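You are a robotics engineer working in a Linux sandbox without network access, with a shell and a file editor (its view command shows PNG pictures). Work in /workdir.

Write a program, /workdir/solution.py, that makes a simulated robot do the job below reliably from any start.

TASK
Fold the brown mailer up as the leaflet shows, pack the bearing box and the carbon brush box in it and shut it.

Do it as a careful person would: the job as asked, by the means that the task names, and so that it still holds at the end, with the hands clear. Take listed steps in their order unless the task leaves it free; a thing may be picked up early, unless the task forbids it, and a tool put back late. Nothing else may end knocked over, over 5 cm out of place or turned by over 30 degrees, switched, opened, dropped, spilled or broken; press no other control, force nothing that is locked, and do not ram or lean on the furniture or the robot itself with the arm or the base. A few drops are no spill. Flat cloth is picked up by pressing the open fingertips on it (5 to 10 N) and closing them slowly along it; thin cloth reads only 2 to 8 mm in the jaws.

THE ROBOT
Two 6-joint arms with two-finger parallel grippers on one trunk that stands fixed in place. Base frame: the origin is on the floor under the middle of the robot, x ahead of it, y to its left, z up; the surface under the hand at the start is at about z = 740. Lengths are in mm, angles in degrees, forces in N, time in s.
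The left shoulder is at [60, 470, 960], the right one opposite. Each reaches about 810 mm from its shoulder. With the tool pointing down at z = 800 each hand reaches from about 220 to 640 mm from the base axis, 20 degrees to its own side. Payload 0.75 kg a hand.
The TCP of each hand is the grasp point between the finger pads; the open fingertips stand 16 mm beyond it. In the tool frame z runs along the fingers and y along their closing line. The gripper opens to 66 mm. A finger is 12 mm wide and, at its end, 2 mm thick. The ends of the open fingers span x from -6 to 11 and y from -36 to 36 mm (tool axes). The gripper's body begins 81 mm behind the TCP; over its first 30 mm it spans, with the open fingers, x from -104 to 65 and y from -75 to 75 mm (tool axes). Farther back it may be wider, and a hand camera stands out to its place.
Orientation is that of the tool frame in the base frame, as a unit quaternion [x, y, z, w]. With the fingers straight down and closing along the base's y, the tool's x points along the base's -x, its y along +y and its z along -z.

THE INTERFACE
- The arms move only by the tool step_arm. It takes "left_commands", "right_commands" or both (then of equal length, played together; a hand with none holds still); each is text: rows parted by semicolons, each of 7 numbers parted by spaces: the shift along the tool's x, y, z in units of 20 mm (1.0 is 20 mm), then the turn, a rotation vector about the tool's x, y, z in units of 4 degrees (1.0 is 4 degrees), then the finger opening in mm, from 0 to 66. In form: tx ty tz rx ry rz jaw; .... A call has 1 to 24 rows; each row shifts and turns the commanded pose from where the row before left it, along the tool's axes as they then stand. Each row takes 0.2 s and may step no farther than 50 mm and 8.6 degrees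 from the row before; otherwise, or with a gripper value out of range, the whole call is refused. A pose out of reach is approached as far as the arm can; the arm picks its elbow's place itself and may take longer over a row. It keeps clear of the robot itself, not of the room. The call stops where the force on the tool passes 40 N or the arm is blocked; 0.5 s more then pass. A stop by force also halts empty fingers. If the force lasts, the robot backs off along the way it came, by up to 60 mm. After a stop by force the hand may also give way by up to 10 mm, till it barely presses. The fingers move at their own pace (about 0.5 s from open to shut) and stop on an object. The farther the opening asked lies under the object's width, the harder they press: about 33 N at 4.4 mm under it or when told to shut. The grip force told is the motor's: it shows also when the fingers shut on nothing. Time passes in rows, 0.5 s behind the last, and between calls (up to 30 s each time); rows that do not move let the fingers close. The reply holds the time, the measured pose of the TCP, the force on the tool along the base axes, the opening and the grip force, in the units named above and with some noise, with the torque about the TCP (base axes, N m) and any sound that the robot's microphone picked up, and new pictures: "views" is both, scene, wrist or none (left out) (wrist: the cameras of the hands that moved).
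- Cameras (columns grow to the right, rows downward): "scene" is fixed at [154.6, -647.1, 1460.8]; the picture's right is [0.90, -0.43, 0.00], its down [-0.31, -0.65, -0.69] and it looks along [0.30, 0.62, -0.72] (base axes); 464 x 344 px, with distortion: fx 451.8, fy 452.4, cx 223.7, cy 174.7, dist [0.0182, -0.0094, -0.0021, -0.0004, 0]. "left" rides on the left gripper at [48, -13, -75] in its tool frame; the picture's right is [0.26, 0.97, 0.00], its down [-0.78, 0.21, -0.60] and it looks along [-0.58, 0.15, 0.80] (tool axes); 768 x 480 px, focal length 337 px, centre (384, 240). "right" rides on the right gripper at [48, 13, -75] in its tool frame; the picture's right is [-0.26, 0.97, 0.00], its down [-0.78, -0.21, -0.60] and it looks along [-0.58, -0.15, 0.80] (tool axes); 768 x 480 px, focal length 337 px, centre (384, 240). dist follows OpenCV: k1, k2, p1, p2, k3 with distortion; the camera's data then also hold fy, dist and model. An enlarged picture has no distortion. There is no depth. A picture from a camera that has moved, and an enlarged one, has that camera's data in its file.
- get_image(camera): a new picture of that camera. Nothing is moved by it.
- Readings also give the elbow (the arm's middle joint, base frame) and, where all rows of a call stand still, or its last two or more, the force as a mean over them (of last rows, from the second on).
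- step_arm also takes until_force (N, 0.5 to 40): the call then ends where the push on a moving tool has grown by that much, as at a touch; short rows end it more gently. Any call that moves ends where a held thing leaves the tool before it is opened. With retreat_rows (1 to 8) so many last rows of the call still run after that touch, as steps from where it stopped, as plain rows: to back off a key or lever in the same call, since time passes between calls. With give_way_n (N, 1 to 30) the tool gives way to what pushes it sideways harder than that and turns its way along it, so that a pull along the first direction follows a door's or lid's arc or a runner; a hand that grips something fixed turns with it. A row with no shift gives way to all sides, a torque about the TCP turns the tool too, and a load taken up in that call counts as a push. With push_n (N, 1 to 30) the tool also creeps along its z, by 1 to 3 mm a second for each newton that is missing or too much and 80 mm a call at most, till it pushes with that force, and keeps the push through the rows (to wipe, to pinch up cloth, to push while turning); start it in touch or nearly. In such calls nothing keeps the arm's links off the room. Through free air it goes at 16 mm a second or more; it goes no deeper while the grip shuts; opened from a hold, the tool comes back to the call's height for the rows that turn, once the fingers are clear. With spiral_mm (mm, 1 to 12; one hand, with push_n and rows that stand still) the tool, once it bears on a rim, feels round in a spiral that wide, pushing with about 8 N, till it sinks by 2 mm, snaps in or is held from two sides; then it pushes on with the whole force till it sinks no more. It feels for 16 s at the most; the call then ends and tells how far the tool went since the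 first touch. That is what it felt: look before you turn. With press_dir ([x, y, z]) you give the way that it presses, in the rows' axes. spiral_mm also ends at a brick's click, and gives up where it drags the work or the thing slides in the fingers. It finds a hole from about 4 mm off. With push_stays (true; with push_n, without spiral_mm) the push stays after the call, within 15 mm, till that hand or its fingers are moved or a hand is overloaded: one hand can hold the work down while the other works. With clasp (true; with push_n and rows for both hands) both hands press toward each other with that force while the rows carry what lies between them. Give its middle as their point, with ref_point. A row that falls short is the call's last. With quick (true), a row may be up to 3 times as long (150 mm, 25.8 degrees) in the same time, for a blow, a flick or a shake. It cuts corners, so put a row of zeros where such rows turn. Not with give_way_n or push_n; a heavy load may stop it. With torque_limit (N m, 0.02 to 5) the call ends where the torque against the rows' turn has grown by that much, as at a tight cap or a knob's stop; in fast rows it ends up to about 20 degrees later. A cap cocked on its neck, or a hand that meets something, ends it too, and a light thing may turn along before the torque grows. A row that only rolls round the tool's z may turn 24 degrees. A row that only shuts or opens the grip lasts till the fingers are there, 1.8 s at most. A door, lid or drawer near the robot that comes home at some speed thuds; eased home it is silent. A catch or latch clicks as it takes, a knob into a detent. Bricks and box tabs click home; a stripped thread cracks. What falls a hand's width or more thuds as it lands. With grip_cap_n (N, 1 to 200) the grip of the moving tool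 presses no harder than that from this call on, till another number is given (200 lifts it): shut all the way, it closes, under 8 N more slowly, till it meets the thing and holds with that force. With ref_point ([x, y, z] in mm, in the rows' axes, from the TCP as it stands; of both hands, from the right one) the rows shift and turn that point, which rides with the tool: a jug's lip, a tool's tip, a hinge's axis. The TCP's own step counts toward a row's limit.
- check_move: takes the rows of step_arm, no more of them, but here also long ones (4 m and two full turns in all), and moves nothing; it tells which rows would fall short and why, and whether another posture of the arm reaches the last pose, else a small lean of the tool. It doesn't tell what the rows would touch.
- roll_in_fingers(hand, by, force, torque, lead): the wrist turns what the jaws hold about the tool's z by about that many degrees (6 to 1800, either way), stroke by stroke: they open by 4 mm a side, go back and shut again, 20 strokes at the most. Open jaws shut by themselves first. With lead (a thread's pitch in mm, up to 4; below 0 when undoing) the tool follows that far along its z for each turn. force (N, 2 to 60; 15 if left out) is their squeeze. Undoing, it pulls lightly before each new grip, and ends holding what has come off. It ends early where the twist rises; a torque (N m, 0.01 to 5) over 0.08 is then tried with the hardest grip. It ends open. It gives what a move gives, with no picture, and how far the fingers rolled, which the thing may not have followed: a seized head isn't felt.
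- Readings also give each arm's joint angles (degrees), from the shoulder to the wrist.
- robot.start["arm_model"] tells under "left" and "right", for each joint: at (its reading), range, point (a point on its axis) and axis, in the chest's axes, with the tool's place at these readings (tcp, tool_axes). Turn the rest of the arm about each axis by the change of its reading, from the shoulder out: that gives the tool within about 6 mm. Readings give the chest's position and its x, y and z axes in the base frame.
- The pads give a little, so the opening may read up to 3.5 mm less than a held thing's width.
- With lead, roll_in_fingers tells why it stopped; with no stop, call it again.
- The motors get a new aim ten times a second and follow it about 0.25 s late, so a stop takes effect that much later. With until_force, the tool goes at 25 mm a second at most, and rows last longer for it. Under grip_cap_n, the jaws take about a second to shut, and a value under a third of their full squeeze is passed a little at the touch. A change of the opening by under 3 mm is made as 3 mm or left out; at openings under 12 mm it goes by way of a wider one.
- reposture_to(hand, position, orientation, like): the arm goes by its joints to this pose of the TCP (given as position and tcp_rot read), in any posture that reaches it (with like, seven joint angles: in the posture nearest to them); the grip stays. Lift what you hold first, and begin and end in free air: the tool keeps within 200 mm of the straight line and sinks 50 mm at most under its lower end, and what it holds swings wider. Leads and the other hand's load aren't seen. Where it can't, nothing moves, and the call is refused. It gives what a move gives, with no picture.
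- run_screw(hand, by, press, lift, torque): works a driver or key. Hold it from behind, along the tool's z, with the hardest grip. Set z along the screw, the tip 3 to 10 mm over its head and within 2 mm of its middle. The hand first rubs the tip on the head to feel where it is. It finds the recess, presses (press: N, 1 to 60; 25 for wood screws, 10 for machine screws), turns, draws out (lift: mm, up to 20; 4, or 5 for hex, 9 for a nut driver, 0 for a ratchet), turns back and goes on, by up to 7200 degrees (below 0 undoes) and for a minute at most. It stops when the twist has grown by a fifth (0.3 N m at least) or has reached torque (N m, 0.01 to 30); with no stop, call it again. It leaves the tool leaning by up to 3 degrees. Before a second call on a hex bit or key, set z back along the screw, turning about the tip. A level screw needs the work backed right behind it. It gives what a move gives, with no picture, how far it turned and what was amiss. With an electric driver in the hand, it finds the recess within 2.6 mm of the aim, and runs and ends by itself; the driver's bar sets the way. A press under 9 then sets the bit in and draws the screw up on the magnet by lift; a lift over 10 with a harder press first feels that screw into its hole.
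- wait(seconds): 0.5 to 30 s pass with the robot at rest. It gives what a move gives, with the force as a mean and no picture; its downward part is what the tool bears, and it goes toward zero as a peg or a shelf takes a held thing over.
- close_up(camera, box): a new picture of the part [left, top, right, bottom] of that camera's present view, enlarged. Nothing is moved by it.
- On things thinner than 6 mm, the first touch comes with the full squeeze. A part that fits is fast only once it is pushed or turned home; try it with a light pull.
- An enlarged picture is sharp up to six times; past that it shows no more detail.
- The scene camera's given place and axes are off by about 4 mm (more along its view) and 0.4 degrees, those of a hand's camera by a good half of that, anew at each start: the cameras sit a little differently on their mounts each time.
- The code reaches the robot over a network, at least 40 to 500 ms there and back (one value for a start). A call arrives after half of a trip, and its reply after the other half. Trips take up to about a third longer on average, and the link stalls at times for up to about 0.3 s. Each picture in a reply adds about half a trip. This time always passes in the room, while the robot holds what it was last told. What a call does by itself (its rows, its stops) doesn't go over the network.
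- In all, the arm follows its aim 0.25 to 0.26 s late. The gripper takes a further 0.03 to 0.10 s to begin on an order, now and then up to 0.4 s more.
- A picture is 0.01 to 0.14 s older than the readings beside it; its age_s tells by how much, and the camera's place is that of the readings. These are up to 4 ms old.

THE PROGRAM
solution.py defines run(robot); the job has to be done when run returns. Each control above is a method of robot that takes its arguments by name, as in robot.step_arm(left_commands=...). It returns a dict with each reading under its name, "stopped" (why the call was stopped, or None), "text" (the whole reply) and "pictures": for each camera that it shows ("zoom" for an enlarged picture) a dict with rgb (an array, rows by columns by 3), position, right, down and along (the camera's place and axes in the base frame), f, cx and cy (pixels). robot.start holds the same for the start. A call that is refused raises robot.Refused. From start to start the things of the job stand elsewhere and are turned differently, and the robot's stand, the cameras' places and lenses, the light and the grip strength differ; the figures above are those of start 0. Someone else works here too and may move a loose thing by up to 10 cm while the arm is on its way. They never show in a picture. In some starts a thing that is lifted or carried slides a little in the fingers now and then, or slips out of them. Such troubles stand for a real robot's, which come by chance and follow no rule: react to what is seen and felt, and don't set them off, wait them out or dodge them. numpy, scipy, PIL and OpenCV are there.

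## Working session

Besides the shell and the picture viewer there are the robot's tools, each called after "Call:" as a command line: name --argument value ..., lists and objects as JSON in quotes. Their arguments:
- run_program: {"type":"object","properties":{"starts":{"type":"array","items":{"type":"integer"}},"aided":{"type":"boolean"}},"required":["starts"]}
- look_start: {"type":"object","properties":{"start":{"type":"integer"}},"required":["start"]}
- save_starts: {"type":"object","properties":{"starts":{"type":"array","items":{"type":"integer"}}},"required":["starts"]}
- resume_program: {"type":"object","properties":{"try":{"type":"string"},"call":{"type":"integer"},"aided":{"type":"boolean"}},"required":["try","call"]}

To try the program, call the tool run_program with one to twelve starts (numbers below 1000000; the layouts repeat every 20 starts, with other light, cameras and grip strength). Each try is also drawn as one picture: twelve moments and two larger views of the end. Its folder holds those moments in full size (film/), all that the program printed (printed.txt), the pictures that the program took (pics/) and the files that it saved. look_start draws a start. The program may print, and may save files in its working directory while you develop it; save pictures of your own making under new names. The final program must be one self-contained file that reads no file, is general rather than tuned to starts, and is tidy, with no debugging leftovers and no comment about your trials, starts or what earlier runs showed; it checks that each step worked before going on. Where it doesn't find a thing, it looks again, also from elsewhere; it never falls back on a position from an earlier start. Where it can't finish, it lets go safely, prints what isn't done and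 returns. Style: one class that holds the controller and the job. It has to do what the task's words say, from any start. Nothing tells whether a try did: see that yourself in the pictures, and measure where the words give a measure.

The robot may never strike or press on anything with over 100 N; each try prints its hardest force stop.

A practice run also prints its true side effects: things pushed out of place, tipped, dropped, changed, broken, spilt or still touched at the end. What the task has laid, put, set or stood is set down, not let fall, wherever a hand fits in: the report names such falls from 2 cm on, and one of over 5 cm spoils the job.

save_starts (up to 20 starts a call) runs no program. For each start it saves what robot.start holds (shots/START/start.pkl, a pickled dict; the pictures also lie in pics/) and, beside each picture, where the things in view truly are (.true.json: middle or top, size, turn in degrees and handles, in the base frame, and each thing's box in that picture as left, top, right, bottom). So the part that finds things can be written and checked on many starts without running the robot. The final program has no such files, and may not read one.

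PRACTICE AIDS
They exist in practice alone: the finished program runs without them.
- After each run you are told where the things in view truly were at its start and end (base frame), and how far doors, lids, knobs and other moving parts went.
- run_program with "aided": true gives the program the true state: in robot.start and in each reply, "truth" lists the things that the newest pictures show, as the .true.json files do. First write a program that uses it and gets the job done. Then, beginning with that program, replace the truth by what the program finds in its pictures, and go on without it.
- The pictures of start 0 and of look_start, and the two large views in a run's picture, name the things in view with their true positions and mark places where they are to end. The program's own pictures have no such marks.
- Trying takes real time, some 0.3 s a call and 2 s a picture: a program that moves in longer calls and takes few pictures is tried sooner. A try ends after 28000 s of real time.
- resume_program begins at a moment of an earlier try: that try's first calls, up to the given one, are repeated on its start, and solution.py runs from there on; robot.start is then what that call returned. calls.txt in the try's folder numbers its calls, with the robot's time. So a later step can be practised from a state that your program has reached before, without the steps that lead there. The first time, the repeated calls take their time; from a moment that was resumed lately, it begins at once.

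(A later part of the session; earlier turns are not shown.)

Call:
run_program --starts '[47,50,51,53,55,57,58,59,43,48,41,54]' --aided true

```text
start 47: the program ran to its end; ended at 764 s after 594 calls; force stops 0; side effects: none; picture: runs/086_start47/film.png
truly, at the start (base frame, mm): brown mailer middle [359.0, -31.0, 741.0], turned -83.0 degrees; bearing box middle [389.0, 297.0, 749.0], turned -65.0 degrees; brown mailer inside top [363.0, -31.0, 743.0], turned -83.0 degrees; carbon brush box middle [466.0, -324.0, 748.0], turned -35.0 degrees; brown mailer right front ear middle [290.0, -155.0, 741.0], turned to -0.0 degrees (shut 90.0, open 0.0); brown mailer right outer wall middle [373.0, -151.0, 741.0], turned to -0.0 degrees (shut 90.0, open 0.0); brown mailer right wall top middle [377.0, -182.0, 741.0], turned to 0.0 degrees (shut 90.0, open 0.0); brown mailer right inner wall middle [381.0, -212.0, 741.0], turned to 0.0 degrees (shut 90.0, open 0.0); brown mailer left inner wall middle [337.0, 150.0, 741.0], turned to 0.0 degrees (shut 90.0, open 0.0); brown mailer left wall top middle [340.0, 120.0, 741.0], turned to 0.0 degrees (shut 90.0, open 0.0); brown mailer front wall middle [275.0, -41.0, 741.0], turned to 0.0 degrees (shut 90.0, open 0.0); brown mailer right back ear middle [454.0, -135.0, 741.0], turned to 0.0 degrees (shut 90.0, open 0.0); brown mailer left outer wall middle [344.0, 89.0, 741.0], turned to -0.0 degrees (shut 90.0, open 0.0); brown mailer left front ear middle [263.0, 73.0, 741.0], turned to -0.0 degrees (shut 90.0, open 0.0); brown mailer left back ear middle [427.0, 93.0, 741.0], turned to 0.0 degrees (shut 90.0, open 0.0); brown mailer back wall middle [442.0, -21.0, 741.0], turned to -0.0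 degrees (shut 90.0, open 0.0)
truly, at the end (base frame, mm): brown mailer middle [365.0, 24.0, 742.0], turned -91.0 degrees; bearing box middle [389.0, 297.0, 749.0], turned -65.0 degrees; brown mailer inside top [369.0, 24.0, 743.0], turned -91.0 degrees; carbon brush box middle [466.0, -324.0, 748.0], turned -35.0 degrees; brown mailer left inner wall middle [367.0, 205.0, 751.0], turned to 20.3 degrees (shut 90.0, open 0.0); brown mailer right inner wall middle [362.0, -158.0, 742.0], turned to 0.0 degrees (shut 90.0, open 0.0); brown mailer left wall top middle [367.0, 176.0, 742.0], turned to 0.3 degrees (shut 90.0, open 0.0); brown mailer right wall top middle [362.0, -128.0, 742.0], turned to 1.1 degrees (shut 90.0, open 0.0); brown mailer left outer wall middle [366.0, 145.0, 742.0], turned to 0.0 degrees (shut 90.0, open 0.0); brown mailer right outer wall middle [363.0, -97.0, 742.0], turned to -0.0 degrees (shut 90.0, open 0.0); green plug middle [348.0, -418.0, 770.0], turned -90.0 degrees; black plug middle [310.0, -418.0, 770.0], turned -90.0 degrees; brown plug middle [386.0, -418.0, 770.0], turned -90.0 degrees; brown mailer left front ear middle [283.0, 140.0, 742.0], turned to 0.9 degrees (shut 90.0, open 0.0); brown mailer left back ear middle [448.0, 138.0, 749.0], turned to 0.1 degrees (shut 90.0, open 0.0); brown mailer right front ear middle [280.0, -89.0, 742.0], turned to 0.3 degrees (shut 90.0, open 0.0)
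truly, parts that move: brown mailer right front ear turns from 90 (shut) to 0 (open) degrees: -0 at the start, -0 to 0.3 on the way, 0.3 at the end; brown mailer right outer wall turns from 90 (shut) to 0 (open) degrees: -0 at the start, -0.2 to 0.3 on the way, -0 at the end; brown mailer right wall top turns from 90 (shut) to 0 (open) degrees: 0 at the start, 0 to 11.3 on the way, 1.1 at the end; brown mailer right inner wall turns from 90 (shut) to 0 (open) degrees: 0 at the start, -0.1 to 11.9 on the way, 0 at the end; brown mailer left inner wall turns from 90 (shut) to 0 (open) degrees: 0 at the start, 0 to 46.5 on the way, 20.3 at the end; brown mailer left wall top turns from 90 (shut) to 0 (open) degrees: 0 at the start, 0 to 14.7 on the way, 0.3 at the end; brown mailer front wall turns from 90 (shut) to 0 (open) degrees: 0 at the start, 0 to 0.1 on the way, 0.1 at the end; brown mailer right back ear turns from 90 (shut) to 0 (open) degrees: 0 at the start, 0 to 0 on the way, -0 at the end
Stopped, as bending the right inner didn't work. Not done: starting the creases, raising the front and back walls, turning the ears in, rolling the side walls over, packing the two boxes, shutting the lid.

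start 50: the program ran to its end; ended at 1298 s after 863 calls; force stops 1, the hardest at 40 N; side effects: none; picture: runs/086_start50/film.png
truly, at the start (base frame, mm): brown mailer middle [342.0, -133.0, 741.0], turned -92.0 degrees; bearing box middle [445.0, 123.0, 749.0], turned -57.0 degrees; brown mailer inside top [346.0, -133.0, 743.0], turned -92.0 degrees; carbon brush box middle [337.0, -419.0, 748.0], turned -52.0 degrees; brown mailer left outer wall middle [345.0, -12.0, 741.0], turned to -0.0 degrees (shut 90.0, open 0.0); brown mailer left wall top middle [346.0, 19.0, 741.0], turned to 0.0 degrees (shut 90.0, open 0.0); brown mailer left inner wall middle [347.0, 49.0, 741.0], turned to 0.0 degrees (shut 90.0, open 0.0); brown mailer left back ear middle [428.0, -21.0, 741.0], turned to 0.0 degrees (shut 90.0, open 0.0); brown mailer left front ear middle [262.0, -16.0, 741.0], turned to -0.0 degrees (shut 90.0, open 0.0); brown mailer back wall middle [426.0, -135.0, 741.0], turned to -0.0 degrees (shut 90.0, open 0.0); brown mailer front wall middle [258.0, -131.0, 741.0], turned to 0.0 degrees (shut 90.0, open 0.0); brown mailer left lid wing middle [512.0, -35.0, 741.0], turned to 0.0 degrees (shut 90.0, open 0.0); blue plug middle [424.0, -568.0, 770.0], turned -90.0 degrees; brown plug middle [386.0, -568.0, 770.0], turned -90.0 degrees; brown mailer lid middle [508.0, -137.0, 741.0], turned to -0.0 degrees (shut 90.0, open 0.0); green plug middle [348.0, -568.0, 770.0], turned -90.0 degrees
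truly, at the end (base frame, mm): brown mailer left wall top middle [370.0, 77.0, 797.0], turned to 89.0 degrees (shut 90.0, open 0.0); brown mailer right wall top middle [381.0, -104.0, 796.0], turned to 93.2 degrees (shut 90.0, open 0.0); brown mailer left outer wall middle [370.0, 80.0, 769.0], turned to 89.5 degrees (shut 90.0, open 0.0); brown mailer left lid wing middle [371.0, 69.0, 774.0], turned to 88.8 degrees (shut 90.0, open 0.0); brown mailer left inner wall middle [371.0, 73.0, 770.0], turned to 90.3 degrees (shut 90.0, open 0.0); brown mailer right outer wall middle [381.0, -107.0, 769.0], turned to 89.5 degrees (shut 90.0, open 0.0); brown mailer right lid wing middle [380.0, -96.0, 774.0], turned to 88.9 degrees (shut 90.0, open 0.0); brown mailer right inner wall middle [381.0, -100.0, 769.0], turned to 86.1 degrees (shut 90.0, open 0.0); folded work shorts middle [412.0, 387.0, 764.0], turned -89.0 degrees; folded work shorts middle [403.0, 382.0, 748.0], turned -91.0 degrees; brown mailer lid middle [376.0, -13.0, 794.0], turned to 91.2 degrees (shut 90.0, open 0.0); brown mailer front wall middle [319.0, -17.0, 769.0], turned to 89.3 degrees (shut 90.0, open 0.0); brown mailer tuck flap middle [322.0, -17.0, 768.0], turned to 88.3 degrees (shut 90.0, open 0.0); brown mailer back wall middle [431.0, -10.0, 769.0], turned to 91.2 degrees (shut 90.0, open 0.0); green plug middle [348.0, -568.0, 770.0], turned -90.0 degrees; black plug middle [310.0, -568.0, 770.0], turned -90.0 degrees
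truly, parts that move: brown mailer left outer wall turns from 90 (shut) to 0 (open) degrees: -0 at the start, -0.2 to 91.6 on the way, 89.5 at the end; brown mailer left wall top turns from 90 (shut) to 0 (open) degrees: 0 at the start, -0.2 to 95.1 on the way, 89 at the end; brown mailer left inner wall turns from 90 (shut) to 0 (open) degrees: 0 at the start, -0.1 to 111.7 on the way, 90.3 at the end; brown mailer left back ear turns from 90 (shut) to 0 (open) degrees: 0 at the start, -30.8 to 155.2 on the way, 89.5 at the end; brown mailer left front ear turns from 90 (shut) to 0 (open) degrees: -0 at the start, -44.5 to 154.1 on the way, 89.5 at the end; brown mailer back wall turns from 90 (shut) to 0 (open) degrees: -0 at the start, -0 to 149.1 on the way, 91.2 at the end; brown mailer front wall turns from 90 (shut) to 0 (open) degrees: 0 at the start, 0 to 151 on the way, 89.3 at the end; brown mailer left lid wing turns from 90 (shut) to 0 (open) degrees: 0 at the start, 0 to 153.9 on the way, 88.8 at the end
Trouble: the carbon brush box isn't in the fingers
The mailer is folded, packed and shut.

start 51: the program ran to its end; ended at 544 s after 336 calls; force stops 0; side effects: mailer right dust is still touched; picture: runs/086_start51/film.png
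truly, at the start (base frame, mm): brown mailer middle [352.0, -30.0, 741.0], turned -73.0 degrees; bearing box middle [463.0, 250.0, 749.0], turned 117.0 degrees; brown mailer inside top [355.0, -29.0, 743.0], turned -73.0 degrees; carbon brush box middle [446.0, -287.0, 748.0], turned 40.0 degrees; brown mailer right inner wall middle [406.0, -204.0, 741.0], turned to 0.0 degrees (shut 90.0, open 0.0); brown mailer right wall top middle [397.0, -175.0, 741.0], turned to 0.0 degrees (shut 90.0, open 0.0); brown mailer right outer wall middle [388.0, -145.0, 741.0], turned to -0.0 degrees (shut 90.0, open 0.0); brown mailer right front ear middle [307.0, -164.0, 741.0], turned to -0.0 degrees (shut 90.0, open 0.0); brown mailer right back ear middle [465.0, -115.0, 741.0], turned to 0.0 degrees (shut 90.0, open 0.0); brown mailer front wall middle [272.0, -55.0, 741.0], turned to 0.0 degrees (shut 90.0, open 0.0); brown mailer back wall middle [432.0, -5.0, 741.0], turned to -0.0 degrees (shut 90.0, open 0.0); brown mailer right lid wing middle [542.0, -77.0, 741.0], turned to 0.0 degrees (shut 90.0, open 0.0); brown mailer left wall top middle [306.0, 115.0, 741.0], turned to 0.0 degrees (shut 90.0, open 0.0); brown mailer left outer wall middle [315.0, 86.0, 741.0], turned to -0.0 degrees (shut 90.0, open 0.0); green plug middle [348.0, -468.0, 770.0], turned -90.0 degrees; brown mailer left front ear middle [238.0, 55.0, 741.0], turned to -0.0 degrees (shut 90.0, open 0.0)
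truly, at the end (base frame, mm): brown mailer middle [337.0, -344.0, 790.0], turned 120.0 degrees; bearing box middle [463.0, 250.0, 749.0], turned 117.0 degrees; brown mailer inside top [333.0, -345.0, 793.0], turned 120.0 degrees; brown mailer lid middle [207.0, -396.0, 875.0], turned to -0.7 degrees (shut 90.0, open 0.0); brown mailer back wall middle [268.0, -374.0, 824.0], turned to 21.6 degrees (shut 90.0, open 0.0); brown mailer right lid wing middle [157.0, -310.0, 855.0], turned to 1.3 degrees (shut 90.0, open 0.0); brown mailer right back ear middle [214.0, -276.0, 800.0], turned to 0.6 degrees (shut 90.0, open 0.0); brown mailer tuck flap middle [148.0, -418.0, 924.0], turned to 0.1 degrees (shut 90.0, open 0.0); brown mailer left lid wing middle [255.0, -484.0, 897.0], turned to -0.0 degrees (shut 90.0, open 0.0); brown mailer front wall middle [408.0, -307.0, 776.0], turned to 24.6 degrees (shut 90.0, open 0.0); brown mailer right outer wall middle [278.0, -241.0, 765.0], turned to -0.3 degrees (shut 90.0, open 0.0); brown mailer left back ear middle [324.0, -472.0, 847.0], turned to -0.1 degrees (shut 90.0, open 0.0); brown mailer right front ear middle [352.0, -209.0, 752.0], turned to 0.7 degrees (shut 90.0, open 0.0); brown mailer right wall top middle [263.0, -215.0, 758.0], turned to 0.7 degrees (shut 90.0, open 0.0); brown mailer left outer wall middle [393.0, -448.0, 807.0], turned to -16.8 degrees (shut 90.0, open 0.0); brown mailer right inner wall middle [251.0, -187.0, 762.0], turned to 22.3 degrees (shut 90.0, open 0.0)
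truly, parts that move: brown mailer right inner wall turns from 90 (shut) to 0 (open) degrees: 0 at the start, 0 to 50.2 on the way, 22.3 at the end; brown mailer right wall top turns from 90 (shut) to 0 (open) degrees: 0 at the start, 0 to 14 on the way, 0.7 at the end; brown mailer right outer wall turns from 90 (shut) to 0 (open) degrees: -0 at the start, -3.9 to 1.8 on the way, -0.3 at the end; brown mailer right front ear turns from 90 (shut) to 0 (open) degrees: -0 at the start, -0 to 1.6 on the way, 0.7 at the end; brown mailer right back ear turns from 90 (shut) to 0 (open) degrees: 0 at the start, 0 to 8 on the way, 0.6 at the end; brown mailer front wall turns from 90 (shut) to 0 (open) degrees: 0 at the start, 0 to 54 on the way, 24.6 at the end; brown mailer back wall turns from 90 (shut) to 0 (open) degrees: -0 at the start, -0 to 51.4 on the way, 21.6 at the end; brown mailer right lid wing turns from 90 (shut) to 0 (open) degrees: 0 at the start, 0 to 1.4 on the way, 1.3 at the end
Trouble: the mailer can't be made out
Trouble: the mailer can't be made out
Stopped, as the mailer is lost from sight. Not done: raising the front and back walls, turning the ears in, rolling the side walls over, packing the two boxes, shutting the lid.

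start 53: the program ran to its end; ended at 1517 s after 971 calls; force stops 0; side effects: none; picture: runs/086_start53/film.png
truly, at the start (base frame, mm): brown mailer middle [361.0, -115.0, 741.0], turned -3.0 degrees; bearing box middle [454.0, 205.0, 749.0], turned 38.0 degrees; brown mailer inside top [362.0, -111.0, 743.0], turned -3.0 degrees; carbon brush box middle [432.0, -329.0, 748.0], turned -31.0 degrees; brown mailer lid middle [370.0, 51.0, 741.0], turned to -0.0 degrees (shut 90.0, open 0.0); brown mailer back wall middle [366.0, -31.0, 741.0], turned to -0.0 degrees (shut 90.0, open 0.0); brown mailer left lid wing middle [268.0, 58.0, 741.0], turned to 0.0 degrees (shut 90.0, open 0.0); brown mailer tuck flap middle [374.0, 130.0, 741.0], turned to -0.0 degrees (shut 90.0, open 0.0); brown mailer left back ear middle [251.0, -26.0, 741.0], turned to 0.0 degrees (shut 90.0, open 0.0); brown mailer right lid wing middle [472.0, 47.0, 741.0], turned to 0.0 degrees (shut 90.0, open 0.0); brown mailer right back ear middle [480.0, -38.0, 741.0], turned to 0.0 degrees (shut 90.0, open 0.0); brown mailer front wall middle [357.0, -198.0, 741.0], turned to 0.0 degrees (shut 90.0, open 0.0); brown mailer left outer wall middle [241.0, -108.0, 741.0], turned to -0.0 degrees (shut 90.0, open 0.0); brown mailer left front ear middle [242.0, -191.0, 741.0], turned to -0.0 degrees (shut 90.0, open 0.0); brown mailer right front ear middle [472.0, -203.0, 741.0], turned to -0.0 degrees (shut 90.0, open 0.0); brown mailer left wall top middle [210.0, -107.0, 741.0], turned to -0.0 degrees (shut 90.0, open 0.0)
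truly, at the end (base frame, mm): brown mailer left wall top middle [383.0, 81.0, 796.0], turned to 93.2 degrees (shut 90.0, open 0.0); brown mailer right wall top middle [391.0, -99.0, 796.0], turned to 93.1 degrees (shut 90.0, open 0.0); brown mailer left outer wall middle [383.0, 84.0, 769.0], turned to 89.5 degrees (shut 90.0, open 0.0); brown mailer right outer wall middle [391.0, -102.0, 769.0], turned to 89.5 degrees (shut 90.0, open 0.0); brown mailer left lid wing middle [384.0, 73.0, 774.0], turned to 88.8 degrees (shut 90.0, open 0.0); brown mailer right lid wing middle [390.0, -91.0, 774.0], turned to 90.0 degrees (shut 90.0, open 0.0); brown mailer left inner wall middle [383.0, 77.0, 769.0], turned to 86.1 degrees (shut 90.0, open 0.0); brown mailer right inner wall middle [390.0, -95.0, 769.0], turned to 86.1 degrees (shut 90.0, open 0.0); brown mailer lid middle [387.0, -9.0, 794.0], turned to 91.4 degrees (shut 90.0, open 0.0); folded work shorts middle [412.0, 437.0, 764.0], turned -89.0 degrees; brown mailer front wall middle [330.0, -11.0, 769.0], turned to 89.3 degrees (shut 90.0, open 0.0); brown mailer tuck flap middle [333.0, -11.0, 768.0], turned to 88.1 degrees (shut 90.0, open 0.0); green plug middle [348.0, -518.0, 770.0], turned -90.0 degrees; folded work shorts middle [403.0, 432.0, 748.0], turned -91.0 degrees; black plug middle [310.0, -518.0, 770.0], turned -90.0 degrees; brown plug middle [386.0, -518.0, 770.0], turned -90.0 degrees
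truly, parts that move: brown mailer lid turns from 90 (shut) to 0 (open) degrees: -0 at the start, -2.1 to 91.4 on the way, 91.4 at the end; brown mailer back wall turns from 90 (shut) to 0 (open) degrees: -0 at the start, -0 to 151.1 on the way, 91 at the end; brown mailer left lid wing turns from 90 (shut) to 0 (open) degrees: 0 at the start, -0.1 to 152.4 on the way, 88.8 at the end; brown mailer tuck flap turns from 90 (shut) to 0 (open) degrees: -0 at the start, -0 to 121.9 on the way, 88.1 at the end; brown mailer left back ear turns from 90 (shut) to 0 (open) degrees: 0 at the start, -38.1 to 152.4 on the way, 89.5 at the end; brown mailer right lid wing turns from 90 (shut) to 0 (open) degrees: 0 at the start, -14.8 to 155.9 on the way, 90 at the end; brown mailer right back ear turns from 90 (shut) to 0 (open) degrees: 0 at the start, -38.1 to 153.4 on the way, 89.5 at the end; brown mailer front wall turns from 90 (shut) to 0 (open) degrees: 0 at the start, 0 to 152.2 on the way, 89.3 at the end
The mailer is folded, packed and shut.

start 55: the program ran to its end; ended at 1507 s after 895 calls; force stops 0; side effects: none; picture: runs/086_start55/film.png
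truly, at the start (base frame, mm): brown mailer middle [341.0, -11.0, 741.0], turned -90.0 degrees; bearing box middle [386.0, 259.0, 749.0], turned -69.0 degrees; brown mailer inside top [345.0, -11.0, 743.0], turned -90.0 degrees; carbon brush box middle [439.0, -284.0, 748.0], turned 115.0 degrees; brown mailer right inner wall middle [341.0, -193.0, 741.0], turned to 0.0 degrees (shut 90.0, open 0.0); brown mailer right wall top middle [341.0, -163.0, 741.0], turned to 0.0 degrees (shut 90.0, open 0.0); brown mailer right back ear middle [424.0, -126.0, 741.0], turned to 0.0 degrees (shut 90.0, open 0.0); brown mailer right outer wall middle [341.0, -132.0, 741.0], turned to -0.0 degrees (shut 90.0, open 0.0); brown mailer right lid wing middle [508.0, -113.0, 741.0], turned to 0.0 degrees (shut 90.0, open 0.0); brown mailer left outer wall middle [341.0, 110.0, 741.0], turned to -0.0 degrees (shut 90.0, open 0.0); brown mailer right front ear middle [258.0, -126.0, 741.0], turned to -0.0 degrees (shut 90.0, open 0.0); brown mailer left wall top middle [341.0, 141.0, 741.0], turned to 0.0 degrees (shut 90.0, open 0.0); brown mailer left inner wall middle [341.0, 171.0, 741.0], turned to 0.0 degrees (shut 90.0, open 0.0); brown mailer left front ear middle [258.0, 104.0, 741.0], turned to -0.0 degrees (shut 90.0, open 0.0); brown mailer left back ear middle [424.0, 104.0, 741.0], turned to 0.0 degrees (shut 90.0, open 0.0); brown mailer back wall middle [425.0, -11.0, 741.0], turned to -0.0 degrees (shut 90.0, open 0.0)
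truly, at the end (base frame, mm): brown mailer left wall top middle [373.0, 82.0, 797.0], turned to 85.9 degrees (shut 90.0, open 0.0); brown mailer right wall top middle [389.0, -98.0, 797.0], turned to 89.8 degrees (shut 90.0, open 0.0); brown mailer left outer wall middle [373.0, 85.0, 769.0], turned to 89.5 degrees (shut 90.0, open 0.0); brown mailer right outer wall middle [390.0, -101.0, 769.0], turned to 89.5 degrees (shut 90.0, open 0.0); brown mailer left lid wing middle [374.0, 74.0, 774.0], turned to 90.0 degrees (shut 90.0, open 0.0); brown mailer left inner wall middle [373.0, 78.0, 770.0], turned to 93.4 degrees (shut 90.0, open 0.0); brown mailer right lid wing middle [389.0, -90.0, 774.0], turned to 89.9 degrees (shut 90.0, open 0.0); brown mailer right inner wall middle [389.0, -94.0, 770.0], turned to 89.4 degrees (shut 90.0, open 0.0); green plug middle [348.0, -468.0, 770.0], turned -90.0 degrees; black plug middle [310.0, -468.0, 770.0], turned -90.0 degrees; brown plug middle [386.0, -468.0, 770.0], turned -90.0 degrees; blue plug middle [424.0, -468.0, 770.0], turned -90.0 degrees; brown mailer lid middle [382.0, -8.0, 794.0], turned to 91.4 degrees (shut 90.0, open 0.0); brown mailer front wall middle [324.0, -13.0, 769.0], turned to 89.3 degrees (shut 90.0, open 0.0); brown mailer tuck flap middle [328.0, -13.0, 768.0], turned to 88.1 degrees (shut 90.0, open 0.0); brown mailer back wall middle [437.0, -3.0, 769.0], turned to 90.9 degrees (shut 90.0, open 0.0)
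truly, parts that move: brown mailer right inner wall turns from 90 (shut) to 0 (open) degrees: 0 at the start, 0 to 109 on the way, 89.4 at the end; brown mailer right wall top turns from 90 (shut) to 0 (open) degrees: 0 at the start, 0 to 98.2 on the way, 89.8 at the end; brown mailer right back ear turns from 90 (shut) to 0 (open) degrees: 0 at the start, -35.1 to 157.2 on the way, 89.5 at the end; brown mailer right outer wall turns from 90 (shut) to 0 (open) degrees: -0 at the start, -0.2 to 90.7 on the way, 89.5 at the end; brown mailer right lid wing turns from 90 (shut) to 0 (open) degrees: 0 at the start, -15.4 to 156.1 on the way, 89.9 at the end; brown mailer left outer wall turns from 90 (shut) to 0 (open) degrees: -0 at the start, -0.1 to 92.1 on the way, 89.5 at the end; brown mailer right front ear turns from 90 (shut) to 0 (open) degrees: -0 at the start, -31.9 to 159.9 on the way, 89.5 at the end; brown mailer left wall top turns from 90 (shut) to 0 (open) degrees: 0 at the start, -0.5 to 87.6 on the way, 85.9 at the end
The mailer is folded, packed and shut.

start 57: the program ran to its end; ended at 1246 s after 836 calls; force stops 0; side effects: none; picture: runs/086_start57/film.png
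truly, at the start (base frame, mm): brown mailer middle [345.0, 23.0, 741.0], turned -87.0 degrees; bearing box middle [443.0, 352.0, 749.0], turned 171.0 degrees; brown mailer inside top [349.0, 24.0, 743.0], turned -87.0 degrees; carbon brush box middle [431.0, -275.0, 748.0], turned 22.0 degrees; brown mailer left wall top middle [337.0, 175.0, 741.0], turned to 0.0 degrees (shut 90.0, open 0.0); brown mailer left back ear middle [421.0, 143.0, 741.0], turned to 0.0 degrees (shut 90.0, open 0.0); brown mailer left outer wall middle [338.0, 144.0, 741.0], turned to -0.0 degrees (shut 90.0, open 0.0); brown mailer left inner wall middle [335.0, 205.0, 741.0], turned to 0.0 degrees (shut 90.0, open 0.0); brown mailer right outer wall middle [352.0, -97.0, 741.0], turned to -0.0 degrees (shut 90.0, open 0.0); brown mailer right wall top middle [354.0, -128.0, 741.0], turned to 0.0 degrees (shut 90.0, open 0.0); brown mailer right inner wall middle [356.0, -159.0, 741.0], turned to 0.0 degrees (shut 90.0, open 0.0); brown mailer right front ear middle [269.0, -96.0, 741.0], turned to -0.0 degrees (shut 90.0, open 0.0); brown mailer right back ear middle [434.0, -86.0, 741.0], turned to 0.0 degrees (shut 90.0, open 0.0); brown mailer left lid wing middle [507.0, 135.0, 741.0], turned to 0.0 degrees (shut 90.0, open 0.0); brown mailer left front ear middle [256.0, 133.0, 741.0], turned to -0.0 degrees (shut 90.0, open 0.0); brown mailer back wall middle [429.0, 28.0, 741.0], turned to -0.0 degrees (shut 90.0, open 0.0)
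truly, at the end (base frame, mm): green plug middle [348.0, -368.0, 770.0], turned -90.0 degrees; black plug middle [310.0, -368.0, 770.0], turned -90.0 degrees; brown plug middle [386.0, -368.0, 770.0], turned -90.0 degrees; brown mailer left wall top middle [378.0, 94.0, 796.0], turned to 93.0 degrees (shut 90.0, open 0.0); brown mailer right wall top middle [390.0, -86.0, 797.0], turned to 89.8 degrees (shut 90.0, open 0.0); blue plug middle [424.0, -368.0, 770.0], turned -90.0 degrees; brown mailer left outer wall middle [378.0, 97.0, 769.0], turned to 89.5 degrees (shut 90.0, open 0.0); brown mailer right outer wall middle [390.0, -89.0, 769.0], turned to 89.5 degrees (shut 90.0, open 0.0); brown mailer left lid wing middle [379.0, 86.0, 774.0], turned to 89.7 degrees (shut 90.0, open 0.0); brown mailer right lid wing middle [390.0, -78.0, 774.0], turned to 88.9 degrees (shut 90.0, open 0.0); brown mailer left inner wall middle [378.0, 90.0, 769.0], turned to 86.3 degrees (shut 90.0, open 0.0); brown mailer right inner wall middle [390.0, -82.0, 770.0], turned to 89.5 degrees (shut 90.0, open 0.0); brown mailer lid middle [385.0, 4.0, 794.0], turned to 91.5 degrees (shut 90.0, open 0.0); brown mailer front wall middle [327.0, 0.0, 769.0], turned to 89.3 degrees (shut 90.0, open 0.0); brown mailer tuck flap middle [331.0, 0.0, 768.0], turned to 88.0 degrees (shut 90.0, open 0.0); brown mailer back wall middle [440.0, 8.0, 769.0], turned to 90.9 degrees (shut 90.0, open 0.0)
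truly, parts that move: brown mailer left wall top turns from 90 (shut) to 0 (open) degrees: 0 at the start, 0 to 98 on the way, 93 at the end; brown mailer left back ear turns from 90 (shut) to 0 (open) degrees: 0 at the start, -32.9 to 154.7 on the way, 89.5 at the end; brown mailer left outer wall turns from 90 (shut) to 0 (open) degrees: -0 at the start, -6.2 to 90.6 on the way, 89.5 at the end; brown mailer left inner wall turns from 90 (shut) to 0 (open) degrees: 0 at the start, 0 to 112.2 on the way, 86.3 at the end; brown mailer right outer wall turns from 90 (shut) to 0 (open) degrees: -0 at the start, -4.2 to 90.6 on the way, 89.5 at the end; brown mailer right wall top turns from 90 (shut) to 0 (open) degrees: 0 at the start, -7.9 to 98.2 on the way, 89.8 at the end; brown mailer right inner wall turns from 90 (shut) to 0 (open) degrees: 0 at the start, 0 to 110 on the way, 89.5 at the end; brown mailer right front ear turns from 90 (shut) to 0 (open) degrees: -0 at the start, -29.9 to 157.9 on the way, 89.5 at the end
The mailer is folded, packed and shut.

start 58: the program ran to its end; ended at 2105 s after 1420 calls; force stops 1, the hardest at 40 N; side effects: none; picture: runs/086_start58/film.png
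truly, at the start (base frame, mm): brown mailer middle [348.0, 139.0, 741.0], turned -93.0 degrees; bearing box middle [470.0, 332.0, 749.0], turned 39.0 degrees; brown mailer inside top [352.0, 139.0, 743.0], turned -93.0 degrees; carbon brush box middle [353.0, -198.0, 748.0], turned 93.0 degrees; brown mailer right inner wall middle [340.0, -43.0, 741.0], turned to 0.0 degrees (shut 90.0, open 0.0); brown mailer right wall top middle [341.0, -12.0, 741.0], turned to 0.0 degrees (shut 90.0, open 0.0); brown mailer right outer wall middle [343.0, 18.0, 741.0], turned to -0.0 degrees (shut 90.0, open 0.0); brown mailer right back ear middle [426.0, 21.0, 741.0], turned to 0.0 degrees (shut 90.0, open 0.0); brown mailer right front ear middle [261.0, 28.0, 741.0], turned to -0.0 degrees (shut 90.0, open 0.0); brown mailer left outer wall middle [353.0, 260.0, 741.0], turned to -0.0 degrees (shut 90.0, open 0.0); brown mailer left wall top middle [355.0, 291.0, 741.0], turned to 0.0 degrees (shut 90.0, open 0.0); brown mailer left front ear middle [271.0, 258.0, 741.0], turned to -0.0 degrees (shut 90.0, open 0.0); brown mailer left inner wall middle [356.0, 321.0, 741.0], turned to 0.0 degrees (shut 90.0, open 0.0); brown mailer left back ear middle [436.0, 250.0, 741.0], turned to 0.0 degrees (shut 90.0, open 0.0); brown mailer front wall middle [265.0, 143.0, 741.0], turned to 0.0 degrees (shut 90.0, open 0.0); brown mailer right lid wing middle [511.0, 30.0, 741.0], turned to 0.0 degrees (shut 90.0, open 0.0)
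truly, at the end (base frame, mm): brown mailer middle [371.0, -38.0, 742.0], turned -98.0 degrees; green plug middle [348.0, -368.0, 770.0], turned -90.0 degrees; black plug middle [310.0, -368.0, 770.0], turned -90.0 degrees; brown mailer left lid wing middle [387.0, 60.0, 810.0], turned to -29.6 degrees (shut 90.0, open 0.0); brown plug middle [386.0, -368.0, 770.0], turned -90.0 degrees; blue plug middle [424.0, -368.0, 770.0], turned -90.0 degrees; brown mailer left wall top middle [384.0, 51.0, 796.0], turned to 95.0 degrees (shut 90.0, open 0.0); brown mailer right wall top middle [358.0, -127.0, 797.0], turned to 88.0 degrees (shut 90.0, open 0.0); brown mailer left outer wall middle [385.0, 55.0, 769.0], turned to 89.5 degrees (shut 90.0, open 0.0); brown mailer right lid wing middle [359.0, -119.0, 780.0], turned to 88.8 degrees (shut 90.0, open 0.0); brown mailer right outer wall middle [358.0, -130.0, 769.0], turned to 89.5 degrees (shut 90.0, open 0.0); brown mailer lid middle [373.0, -38.0, 800.0], turned to 86.4 degrees (shut 90.0, open 0.0); brown mailer tuck flap middle [318.0, -30.0, 780.0], turned to 92.7 degrees (shut 90.0, open 0.0); brown mailer front wall middle [315.0, -30.0, 769.0], turned to 89.4 degrees (shut 90.0, open 0.0); brown mailer back wall middle [427.0, -46.0, 769.0], turned to 89.9 degrees (shut 90.0, open 0.0)
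truly, parts that move: brown mailer right inner wall turns from 90 (shut) to 0 (open) degrees: 0 at the start, -0.1 to 106.2 on the way, 91.3 at the end; brown mailer right wall top turns from 90 (shut) to 0 (open) degrees: 0 at the start, -0.2 to 97.4 on the way, 88 at the end; brown mailer right outer wall turns from 90 (shut) to 0 (open) degrees: -0 at the start, -3.6 to 90.5 on the way, 89.5 at the end; brown mailer right back ear turns from 90 (shut) to 0 (open) degrees: 0 at the start, -32.4 to 150.4 on the way, 89.5 at the end; brown mailer right front ear turns from 90 (shut) to 0 (open) degrees: -0 at the start, -27.9 to 158.3 on the way, 89.5 at the end; brown mailer left outer wall turns from 90 (shut) to 0 (open) degrees: -0 at the start, -6.3 to 90.5 on the way, 89.5 at the end; brown mailer left wall top turns from 90 (shut) to 0 (open) degrees: 0 at the start, 0 to 97.8 on the way, 95 at the end; brown mailer left front ear turns from 90 (shut) to 0 (open) degrees: -0 at the start, -27.9 to 157.2 on the way, 89.5 at the end
Trouble: a move was stopped: stopped in row 1 (left hand): the force on the tool passed its limit at 40 N (the readings are from after the stop); the commanded pose is now the measured one
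The mailer is folded, packed and shut.

start 59: the program ran to its end; ended at 1390 s after 895 calls; force stops 0; side effects: none; picture: runs/086_start59/film.png
truly, at the start (base frame, mm): brown mailer middle [344.0, 12.0, 741.0], turned -86.0 degrees; bearing box middle [393.0, 255.0, 749.0], turned -58.0 degrees; brown mailer inside top [348.0, 12.0, 743.0], turned -86.0 degrees; carbon brush box middle [459.0, -254.0, 748.0], turned -146.0 degrees; brown mailer right wall top middle [355.0, -140.0, 741.0], turned to 0.0 degrees (shut 90.0, open 0.0); brown mailer right inner wall middle [357.0, -170.0, 741.0], turned to 0.0 degrees (shut 90.0, open 0.0); brown mailer right outer wall middle [353.0, -109.0, 741.0], turned to -0.0 degrees (shut 90.0, open 0.0); brown mailer right front ear middle [270.0, -109.0, 741.0], turned to -0.0 degrees (shut 90.0, open 0.0); brown mailer right back ear middle [435.0, -97.0, 741.0], turned to 0.0 degrees (shut 90.0, open 0.0); brown mailer front wall middle [261.0, 6.0, 741.0], turned to 0.0 degrees (shut 90.0, open 0.0); brown mailer left outer wall middle [336.0, 132.0, 741.0], turned to -0.0 degrees (shut 90.0, open 0.0); brown mailer left wall top middle [334.0, 163.0, 741.0], turned to 0.0 degrees (shut 90.0, open 0.0); brown mailer left inner wall middle [331.0, 193.0, 741.0], turned to 0.0 degrees (shut 90.0, open 0.0); brown mailer left front ear middle [254.0, 120.0, 741.0], turned to -0.0 degrees (shut 90.0, open 0.0); brown mailer back wall middle [428.0, 18.0, 741.0], turned to -0.0 degrees (shut 90.0, open 0.0); brown mailer left back ear middle [419.0, 132.0, 741.0], turned to 0.0 degrees (shut 90.0, open 0.0)
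truly, at the end (base frame, mm): brown mailer left wall top middle [375.0, 81.0, 796.0], turned to 93.1 degrees (shut 90.0, open 0.0); brown mailer right wall top middle [378.0, -99.0, 796.0], turned to 93.0 degrees (shut 90.0, open 0.0); brown mailer left outer wall middle [375.0, 84.0, 769.0], turned to 89.5 degrees (shut 90.0, open 0.0); brown mailer right outer wall middle [379.0, -103.0, 769.0], turned to 89.5 degrees (shut 90.0, open 0.0); brown mailer left lid wing middle [376.0, 73.0, 774.0], turned to 88.9 degrees (shut 90.0, open 0.0); brown mailer right lid wing middle [378.0, -92.0, 774.0], turned to 89.1 degrees (shut 90.0, open 0.0); brown mailer left inner wall middle [375.0, 77.0, 769.0], turned to 86.1 degrees (shut 90.0, open 0.0); brown mailer right inner wall middle [378.0, -96.0, 769.0], turned to 86.2 degrees (shut 90.0, open 0.0); green plug middle [348.0, -468.0, 770.0], turned -90.0 degrees; black plug middle [310.0, -468.0, 770.0], turned -90.0 degrees; brown plug middle [386.0, -468.0, 770.0], turned -90.0 degrees; blue plug middle [424.0, -468.0, 770.0], turned -90.0 degrees; brown mailer lid middle [377.0, -9.0, 794.0], turned to 91.2 degrees (shut 90.0, open 0.0); brown mailer front wall middle [320.0, -10.0, 769.0], turned to 89.3 degrees (shut 90.0, open 0.0); brown mailer tuck flap middle [323.0, -10.0, 768.0], turned to 88.3 degrees (shut 90.0, open 0.0); brown mailer back wall middle [433.0, -8.0, 769.0], turned to 91.1 degrees (shut 90.0, open 0.0)
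truly, parts that move: brown mailer right wall top turns from 90 (shut) to 0 (open) degrees: 0 at the start, 0 to 98.1 on the way, 93 at the end; brown mailer right inner wall turns from 90 (shut) to 0 (open) degrees: 0 at the start, 0 to 110.9 on the way, 86.2 at the end; brown mailer right outer wall turns from 90 (shut) to 0 (open) degrees: -0 at the start, -3.4 to 90.6 on the way, 89.5 at the end; brown mailer right front ear turns from 90 (shut) to 0 (open) degrees: -0 at the start, -33 to 155.2 on the way, 89.5 at the end; brown mailer right back ear turns from 90 (shut) to 0 (open) degrees: 0 at the start, -34.7 to 155.8 on the way, 89.5 at the end; brown mailer front wall turns from 90 (shut) to 0 (open) degrees: 0 at the start, 0 to 148.1 on the way, 89.3 at the end; brown mailer left outer wall turns from 90 (shut) to 0 (open) degrees: -0 at the start, -6.3 to 90.6 on the way, 89.5 at the end; brown mailer left wall top turns from 90 (shut) to 0 (open) degrees: 0 at the start, 0 to 98.1 on the way, 93.1 at the end
The mailer is folded, packed and shut.

start 43: the program ran to its end; ended at 1313 s after 875 calls; force stops 0; side effects: none; picture: runs/086_start43/film.png
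truly, at the start (base frame, mm): brown mailer middle [400.0, -139.0, 741.0], turned -92.0 degrees; bearing box middle [515.0, 159.0, 749.0], turned -105.0 degrees; brown mailer inside top [404.0, -139.0, 743.0], turned -92.0 degrees; carbon brush box middle [510.0, -423.0, 748.0], turned -62.0 degrees; brown mailer left inner wall middle [407.0, 43.0, 741.0], turned to 0.0 degrees (shut 90.0, open 0.0); brown mailer left wall top middle [405.0, 13.0, 741.0], turned to 0.0 degrees (shut 90.0, open 0.0); brown mailer left front ear middle [321.0, -21.0, 741.0], turned to -0.0 degrees (shut 90.0, open 0.0); brown mailer left outer wall middle [404.0, -18.0, 741.0], turned to -0.0 degrees (shut 90.0, open 0.0); brown mailer left back ear middle [487.0, -27.0, 741.0], turned to 0.0 degrees (shut 90.0, open 0.0); brown mailer right inner wall middle [393.0, -321.0, 741.0], turned to 0.0 degrees (shut 90.0, open 0.0); brown mailer right wall top middle [394.0, -291.0, 741.0], turned to 0.0 degrees (shut 90.0, open 0.0); brown mailer front wall middle [316.0, -136.0, 741.0], turned to 0.0 degrees (shut 90.0, open 0.0); brown mailer right outer wall middle [395.0, -260.0, 741.0], turned to -0.0 degrees (shut 90.0, open 0.0); brown mailer right front ear middle [313.0, -250.0, 741.0], turned to -0.0 degrees (shut 90.0, open 0.0); brown mailer right back ear middle [478.0, -257.0, 741.0], turned to 0.0 degrees (shut 90.0, open 0.0); black plug middle [360.0, -568.0, 770.0], turned -90.0 degrees
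truly, at the end (base frame, mm): brown mailer left wall top middle [376.0, 80.0, 796.0], turned to 93.2 degrees (shut 90.0, open 0.0); brown mailer right wall top middle [381.0, -100.0, 796.0], turned to 93.3 degrees (shut 90.0, open 0.0); brown mailer left outer wall middle [376.0, 83.0, 769.0], turned to 89.5 degrees (shut 90.0, open 0.0); brown mailer left lid wing middle [376.0, 72.0, 774.0], turned to 88.8 degrees (shut 90.0, open 0.0); brown mailer right outer wall middle [382.0, -104.0, 769.0], turned to 89.5 degrees (shut 90.0, open 0.0); brown mailer left inner wall middle [376.0, 76.0, 769.0], turned to 86.0 degrees (shut 90.0, open 0.0); brown mailer right lid wing middle [381.0, -92.0, 774.0], turned to 89.4 degrees (shut 90.0, open 0.0); brown mailer right inner wall middle [381.0, -96.0, 769.0], turned to 85.9 degrees (shut 90.0, open 0.0); folded work shorts middle [462.0, 387.0, 764.0], turned -89.0 degrees; brown mailer lid middle [379.0, -10.0, 794.0], turned to 91.3 degrees (shut 90.0, open 0.0); folded work shorts middle [453.0, 382.0, 748.0], turned -91.0 degrees; brown mailer front wall middle [322.0, -12.0, 769.0], turned to 89.3 degrees (shut 90.0, open 0.0); brown mailer tuck flap middle [325.0, -12.0, 768.0], turned to 88.2 degrees (shut 90.0, open 0.0); brown mailer back wall middle [435.0, -8.0, 769.0], turned to 91.0 degrees (shut 90.0, open 0.0); black plug middle [360.0, -568.0, 770.0], turned -90.0 degrees; green plug middle [398.0, -568.0, 770.0], turned -90.0 degrees
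truly, parts that move: brown mailer left inner wall turns from 90 (shut) to 0 (open) degrees: 0 at the start, 0 to 108.3 on the way, 86 at the end; brown mailer left wall top turns from 90 (shut) to 0 (open) degrees: 0 at the start, 0 to 98.2 on the way, 93.2 at the end; brown mailer left front ear turns from 90 (shut) to 0 (open) degrees: -0 at the start, -50.4 to 154.9 on the way, 89.5 at the end; brown mailer left outer wall turns from 90 (shut) to 0 (open) degrees: -0 at the start, -6.2 to 90.6 on the way, 89.5 at the end; brown mailer left back ear turns from 90 (shut) to 0 (open) degrees: 0 at the start, -49.8 to 150.9 on the way, 89.5 at the end; brown mailer right inner wall turns from 90 (shut) to 0 (open) degrees: 0 at the start, 0 to 106.5 on the way, 85.9 at the end; brown mailer right wall top turns from 90 (shut) to 0 (open) degrees: 0 at the start, 0 to 98.2 on the way, 93.3 at the end; brown mailer front wall turns from 90 (shut) to 0 (open) degrees: 0 at the start, 0 to 152.7 on the way, 89.3 at the end
The mailer is folded, packed and shut.

start 48: the program ran to its end; ended at 1733 s after 1039 calls; force stops 2, the hardest at 40 N; side effects: none; picture: runs/086_start48/film.png
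truly, at the start (base frame, mm): brown mailer middle [344.0, 108.0, 741.0], turned -94.0 degrees; bearing box middle [464.0, 312.0, 749.0], turned 37.0 degrees; brown mailer inside top [348.0, 108.0, 743.0], turned -94.0 degrees; carbon brush box middle [395.0, -195.0, 748.0], turned 63.0 degrees; brown mailer right inner wall middle [332.0, -74.0, 741.0], turned to 0.0 degrees (shut 90.0, open 0.0); brown mailer right wall top middle [334.0, -43.0, 741.0], turned to 0.0 degrees (shut 90.0, open 0.0); brown mailer right outer wall middle [336.0, -13.0, 741.0], turned to -0.0 degrees (shut 90.0, open 0.0); brown mailer left wall top middle [354.0, 260.0, 741.0], turned to 0.0 degrees (shut 90.0, open 0.0); brown mailer left outer wall middle [352.0, 229.0, 741.0], turned to -0.0 degrees (shut 90.0, open 0.0); brown mailer left inner wall middle [356.0, 290.0, 741.0], turned to 0.0 degrees (shut 90.0, open 0.0); brown mailer left back ear middle [434.0, 217.0, 741.0], turned to 0.0 degrees (shut 90.0, open 0.0); brown mailer right back ear middle [419.0, -12.0, 741.0], turned to 0.0 degrees (shut 90.0, open 0.0); brown mailer left front ear middle [269.0, 228.0, 741.0], turned to -0.0 degrees (shut 90.0, open 0.0); brown mailer left lid wing middle [518.0, 199.0, 741.0], turned to 0.0 degrees (shut 90.0, open 0.0); brown mailer back wall middle [428.0, 103.0, 741.0], turned to -0.0 degrees (shut 90.0, open 0.0); brown mailer right lid wing middle [504.0, -5.0, 741.0], turned to 0.0 degrees (shut 90.0, open 0.0)
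truly, at the end (base frame, mm): green plug middle [348.0, -368.0, 770.0], turned -90.0 degrees; black plug middle [310.0, -368.0, 770.0], turned -90.0 degrees; brown plug middle [386.0, -368.0, 770.0], turned -90.0 degrees; brown mailer left wall top middle [384.0, 93.0, 796.0], turned to 93.1 degrees (shut 90.0, open 0.0); brown mailer right wall top middle [392.0, -87.0, 797.0], turned to 88.7 degrees (shut 90.0, open 0.0); blue plug middle [424.0, -368.0, 770.0], turned -90.0 degrees; brown mailer left outer wall middle [384.0, 97.0, 769.0], turned to 89.5 degrees (shut 90.0, open 0.0); brown mailer right outer wall middle [392.0, -90.0, 769.0], turned to 89.5 degrees (shut 90.0, open 0.0); brown mailer left lid wing middle [384.0, 85.0, 774.0], turned to 89.9 degrees (shut 90.0, open 0.0); brown mailer left inner wall middle [384.0, 90.0, 769.0], turned to 86.1 degrees (shut 90.0, open 0.0); brown mailer right lid wing middle [392.0, -79.0, 774.0], turned to 88.9 degrees (shut 90.0, open 0.0); brown mailer right inner wall middle [392.0, -83.0, 770.0], turned to 90.6 degrees (shut 90.0, open 0.0); brown mailer lid middle [388.0, 3.0, 794.0], turned to 91.2 degrees (shut 90.0, open 0.0); brown mailer front wall middle [331.0, 1.0, 769.0], turned to 89.2 degrees (shut 90.0, open 0.0); brown mailer tuck flap middle [334.0, 1.0, 768.0], turned to 88.4 degrees (shut 90.0, open 0.0); brown mailer back wall middle [444.0, 6.0, 769.0], turned to 91.2 degrees (shut 90.0, open 0.0)
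truly, parts that move: brown mailer right inner wall turns from 90 (shut) to 0 (open) degrees: 0 at the start, 0 to 110.3 on the way, 90.6 at the end; brown mailer right wall top turns from 90 (shut) to 0 (open) degrees: 0 at the start, -0.5 to 93.7 on the way, 88.7 at the end; brown mailer right outer wall turns from 90 (shut) to 0 (open) degrees: -0 at the start, -4 to 90.5 on the way, 89.5 at the end; brown mailer left wall top turns from 90 (shut) to 0 (open) degrees: 0 at the start, -0.3 to 97.9 on the way, 93.1 at the end; brown mailer left outer wall turns from 90 (shut) to 0 (open) degrees: -0 at the start, -0.1 to 90.9 on the way, 89.5 at the end; brown mailer left inner wall turns from 90 (shut) to 0 (open) degrees: 0 at the start, 0 to 108.8 on the way, 86.1 at the end; brown mailer left back ear turns from 90 (shut) to 0 (open) degrees: 0 at the start, -33.1 to 158.9 on the way, 89.5 at the end; brown mailer right back ear turns from 90 (shut) to 0 (open) degrees: 0 at the start, -33.1 to 153.2 on the way, 89.5 at the end
Trouble: a move was stopped: stopped in row 2 (left hand): the force on the tool passed its limit at 40 N (the readings are from after the stop); the commanded pose is now the measured one
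Trouble: a move was stopped: stopped in row 2 (left hand): the force on the tool passed its limit at 40 N (the readings are from after the stop); the commanded pose is now the measured one
The mailer is folded, packed and shut.

start 41: the program ran to its end; ended at 1588 s after 1097 calls; force stops 0; side effects: none; picture: runs/086_start41/film.png
truly, at the start (base frame, mm): brown mailer middle [355.0, 30.0, 741.0], turned -120.0 degrees; bearing box middle [456.0, 352.0, 749.0], turned -76.0 degrees; brown mailer inside top [358.0, 28.0, 743.0], turned -120.0 degrees; carbon brush box middle [340.0, -280.0, 748.0], turned 112.0 degrees; brown mailer right back ear middle [370.0, -111.0, 741.0], turned to 0.0 degrees (shut 90.0, open 0.0); brown mailer right outer wall middle [295.0, -75.0, 741.0], turned to -0.0 degrees (shut 90.0, open 0.0); brown mailer right wall top middle [279.0, -102.0, 741.0], turned to 0.0 degrees (shut 90.0, open 0.0); brown mailer right inner wall middle [264.0, -128.0, 741.0], turned to 0.0 degrees (shut 90.0, open 0.0); brown mailer left front ear middle [340.0, 170.0, 741.0], turned to -0.0 degrees (shut 90.0, open 0.0); brown mailer left outer wall middle [415.0, 135.0, 741.0], turned to -0.0 degrees (shut 90.0, open 0.0); brown mailer left wall top middle [430.0, 162.0, 741.0], turned to 0.0 degrees (shut 90.0, open 0.0); brown mailer right lid wing middle [450.0, -142.0, 741.0], turned to 0.0 degrees (shut 90.0, open 0.0); brown mailer back wall middle [428.0, -12.0, 741.0], turned to -0.0 degrees (shut 90.0, open 0.0); brown mailer left inner wall middle [445.0, 188.0, 741.0], turned to 0.0 degrees (shut 90.0, open 0.0); brown mailer right front ear middle [226.0, -29.0, 741.0], turned to -0.0 degrees (shut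 90.0, open 0.0); brown mailer front wall middle [282.0, 71.0, 741.0], turned to 0.0 degrees (shut 90.0, open 0.0)
truly, at the end (base frame, mm): brown mailer middle [257.0, 148.0, 798.0], turned -114.0 degrees; bearing box middle [262.0, 134.0, 769.0], turned 66.0 degrees; brown mailer left front ear middle [317.0, 219.0, 830.0], turned to 89.5 degrees (shut 90.0, open 0.0); brown mailer front wall middle [282.0, 137.0, 855.0], turned to 89.5 degrees (shut 90.0, open 0.0); brown mailer tuck flap middle [292.0, 132.0, 851.0], turned to 93.4 degrees (shut 90.0, open 0.0); brown mailer left outer wall middle [320.0, 222.0, 798.0], turned to 89.6 degrees (shut 90.0, open 0.0); brown mailer left wall top middle [344.0, 208.0, 798.0], turned to 81.1 degrees (shut 90.0, open 0.0); brown mailer lid middle [311.0, 124.0, 796.0], turned to 85.7 degrees (shut 90.0, open 0.0); green plug middle [348.0, -368.0, 770.0], turned -90.0 degrees; black plug middle [310.0, -368.0, 770.0], turned -90.0 degrees; brown plug middle [386.0, -368.0, 770.0], turned -90.0 degrees; blue plug middle [424.0, -368.0, 770.0], turned -90.0 degrees; brown mailer right lid wing middle [259.0, 56.0, 799.0], turned to 88.4 degrees (shut 90.0, open 0.0); brown mailer right wall top middle [271.0, 43.0, 798.0], turned to 91.2 degrees (shut 90.0, open 0.0); brown mailer right outer wall middle [244.0, 51.0, 798.0], turned to 89.5 degrees (shut 90.0, open 0.0); folded work shorts middle [412.0, 590.0, 764.0], turned -89.0 degrees
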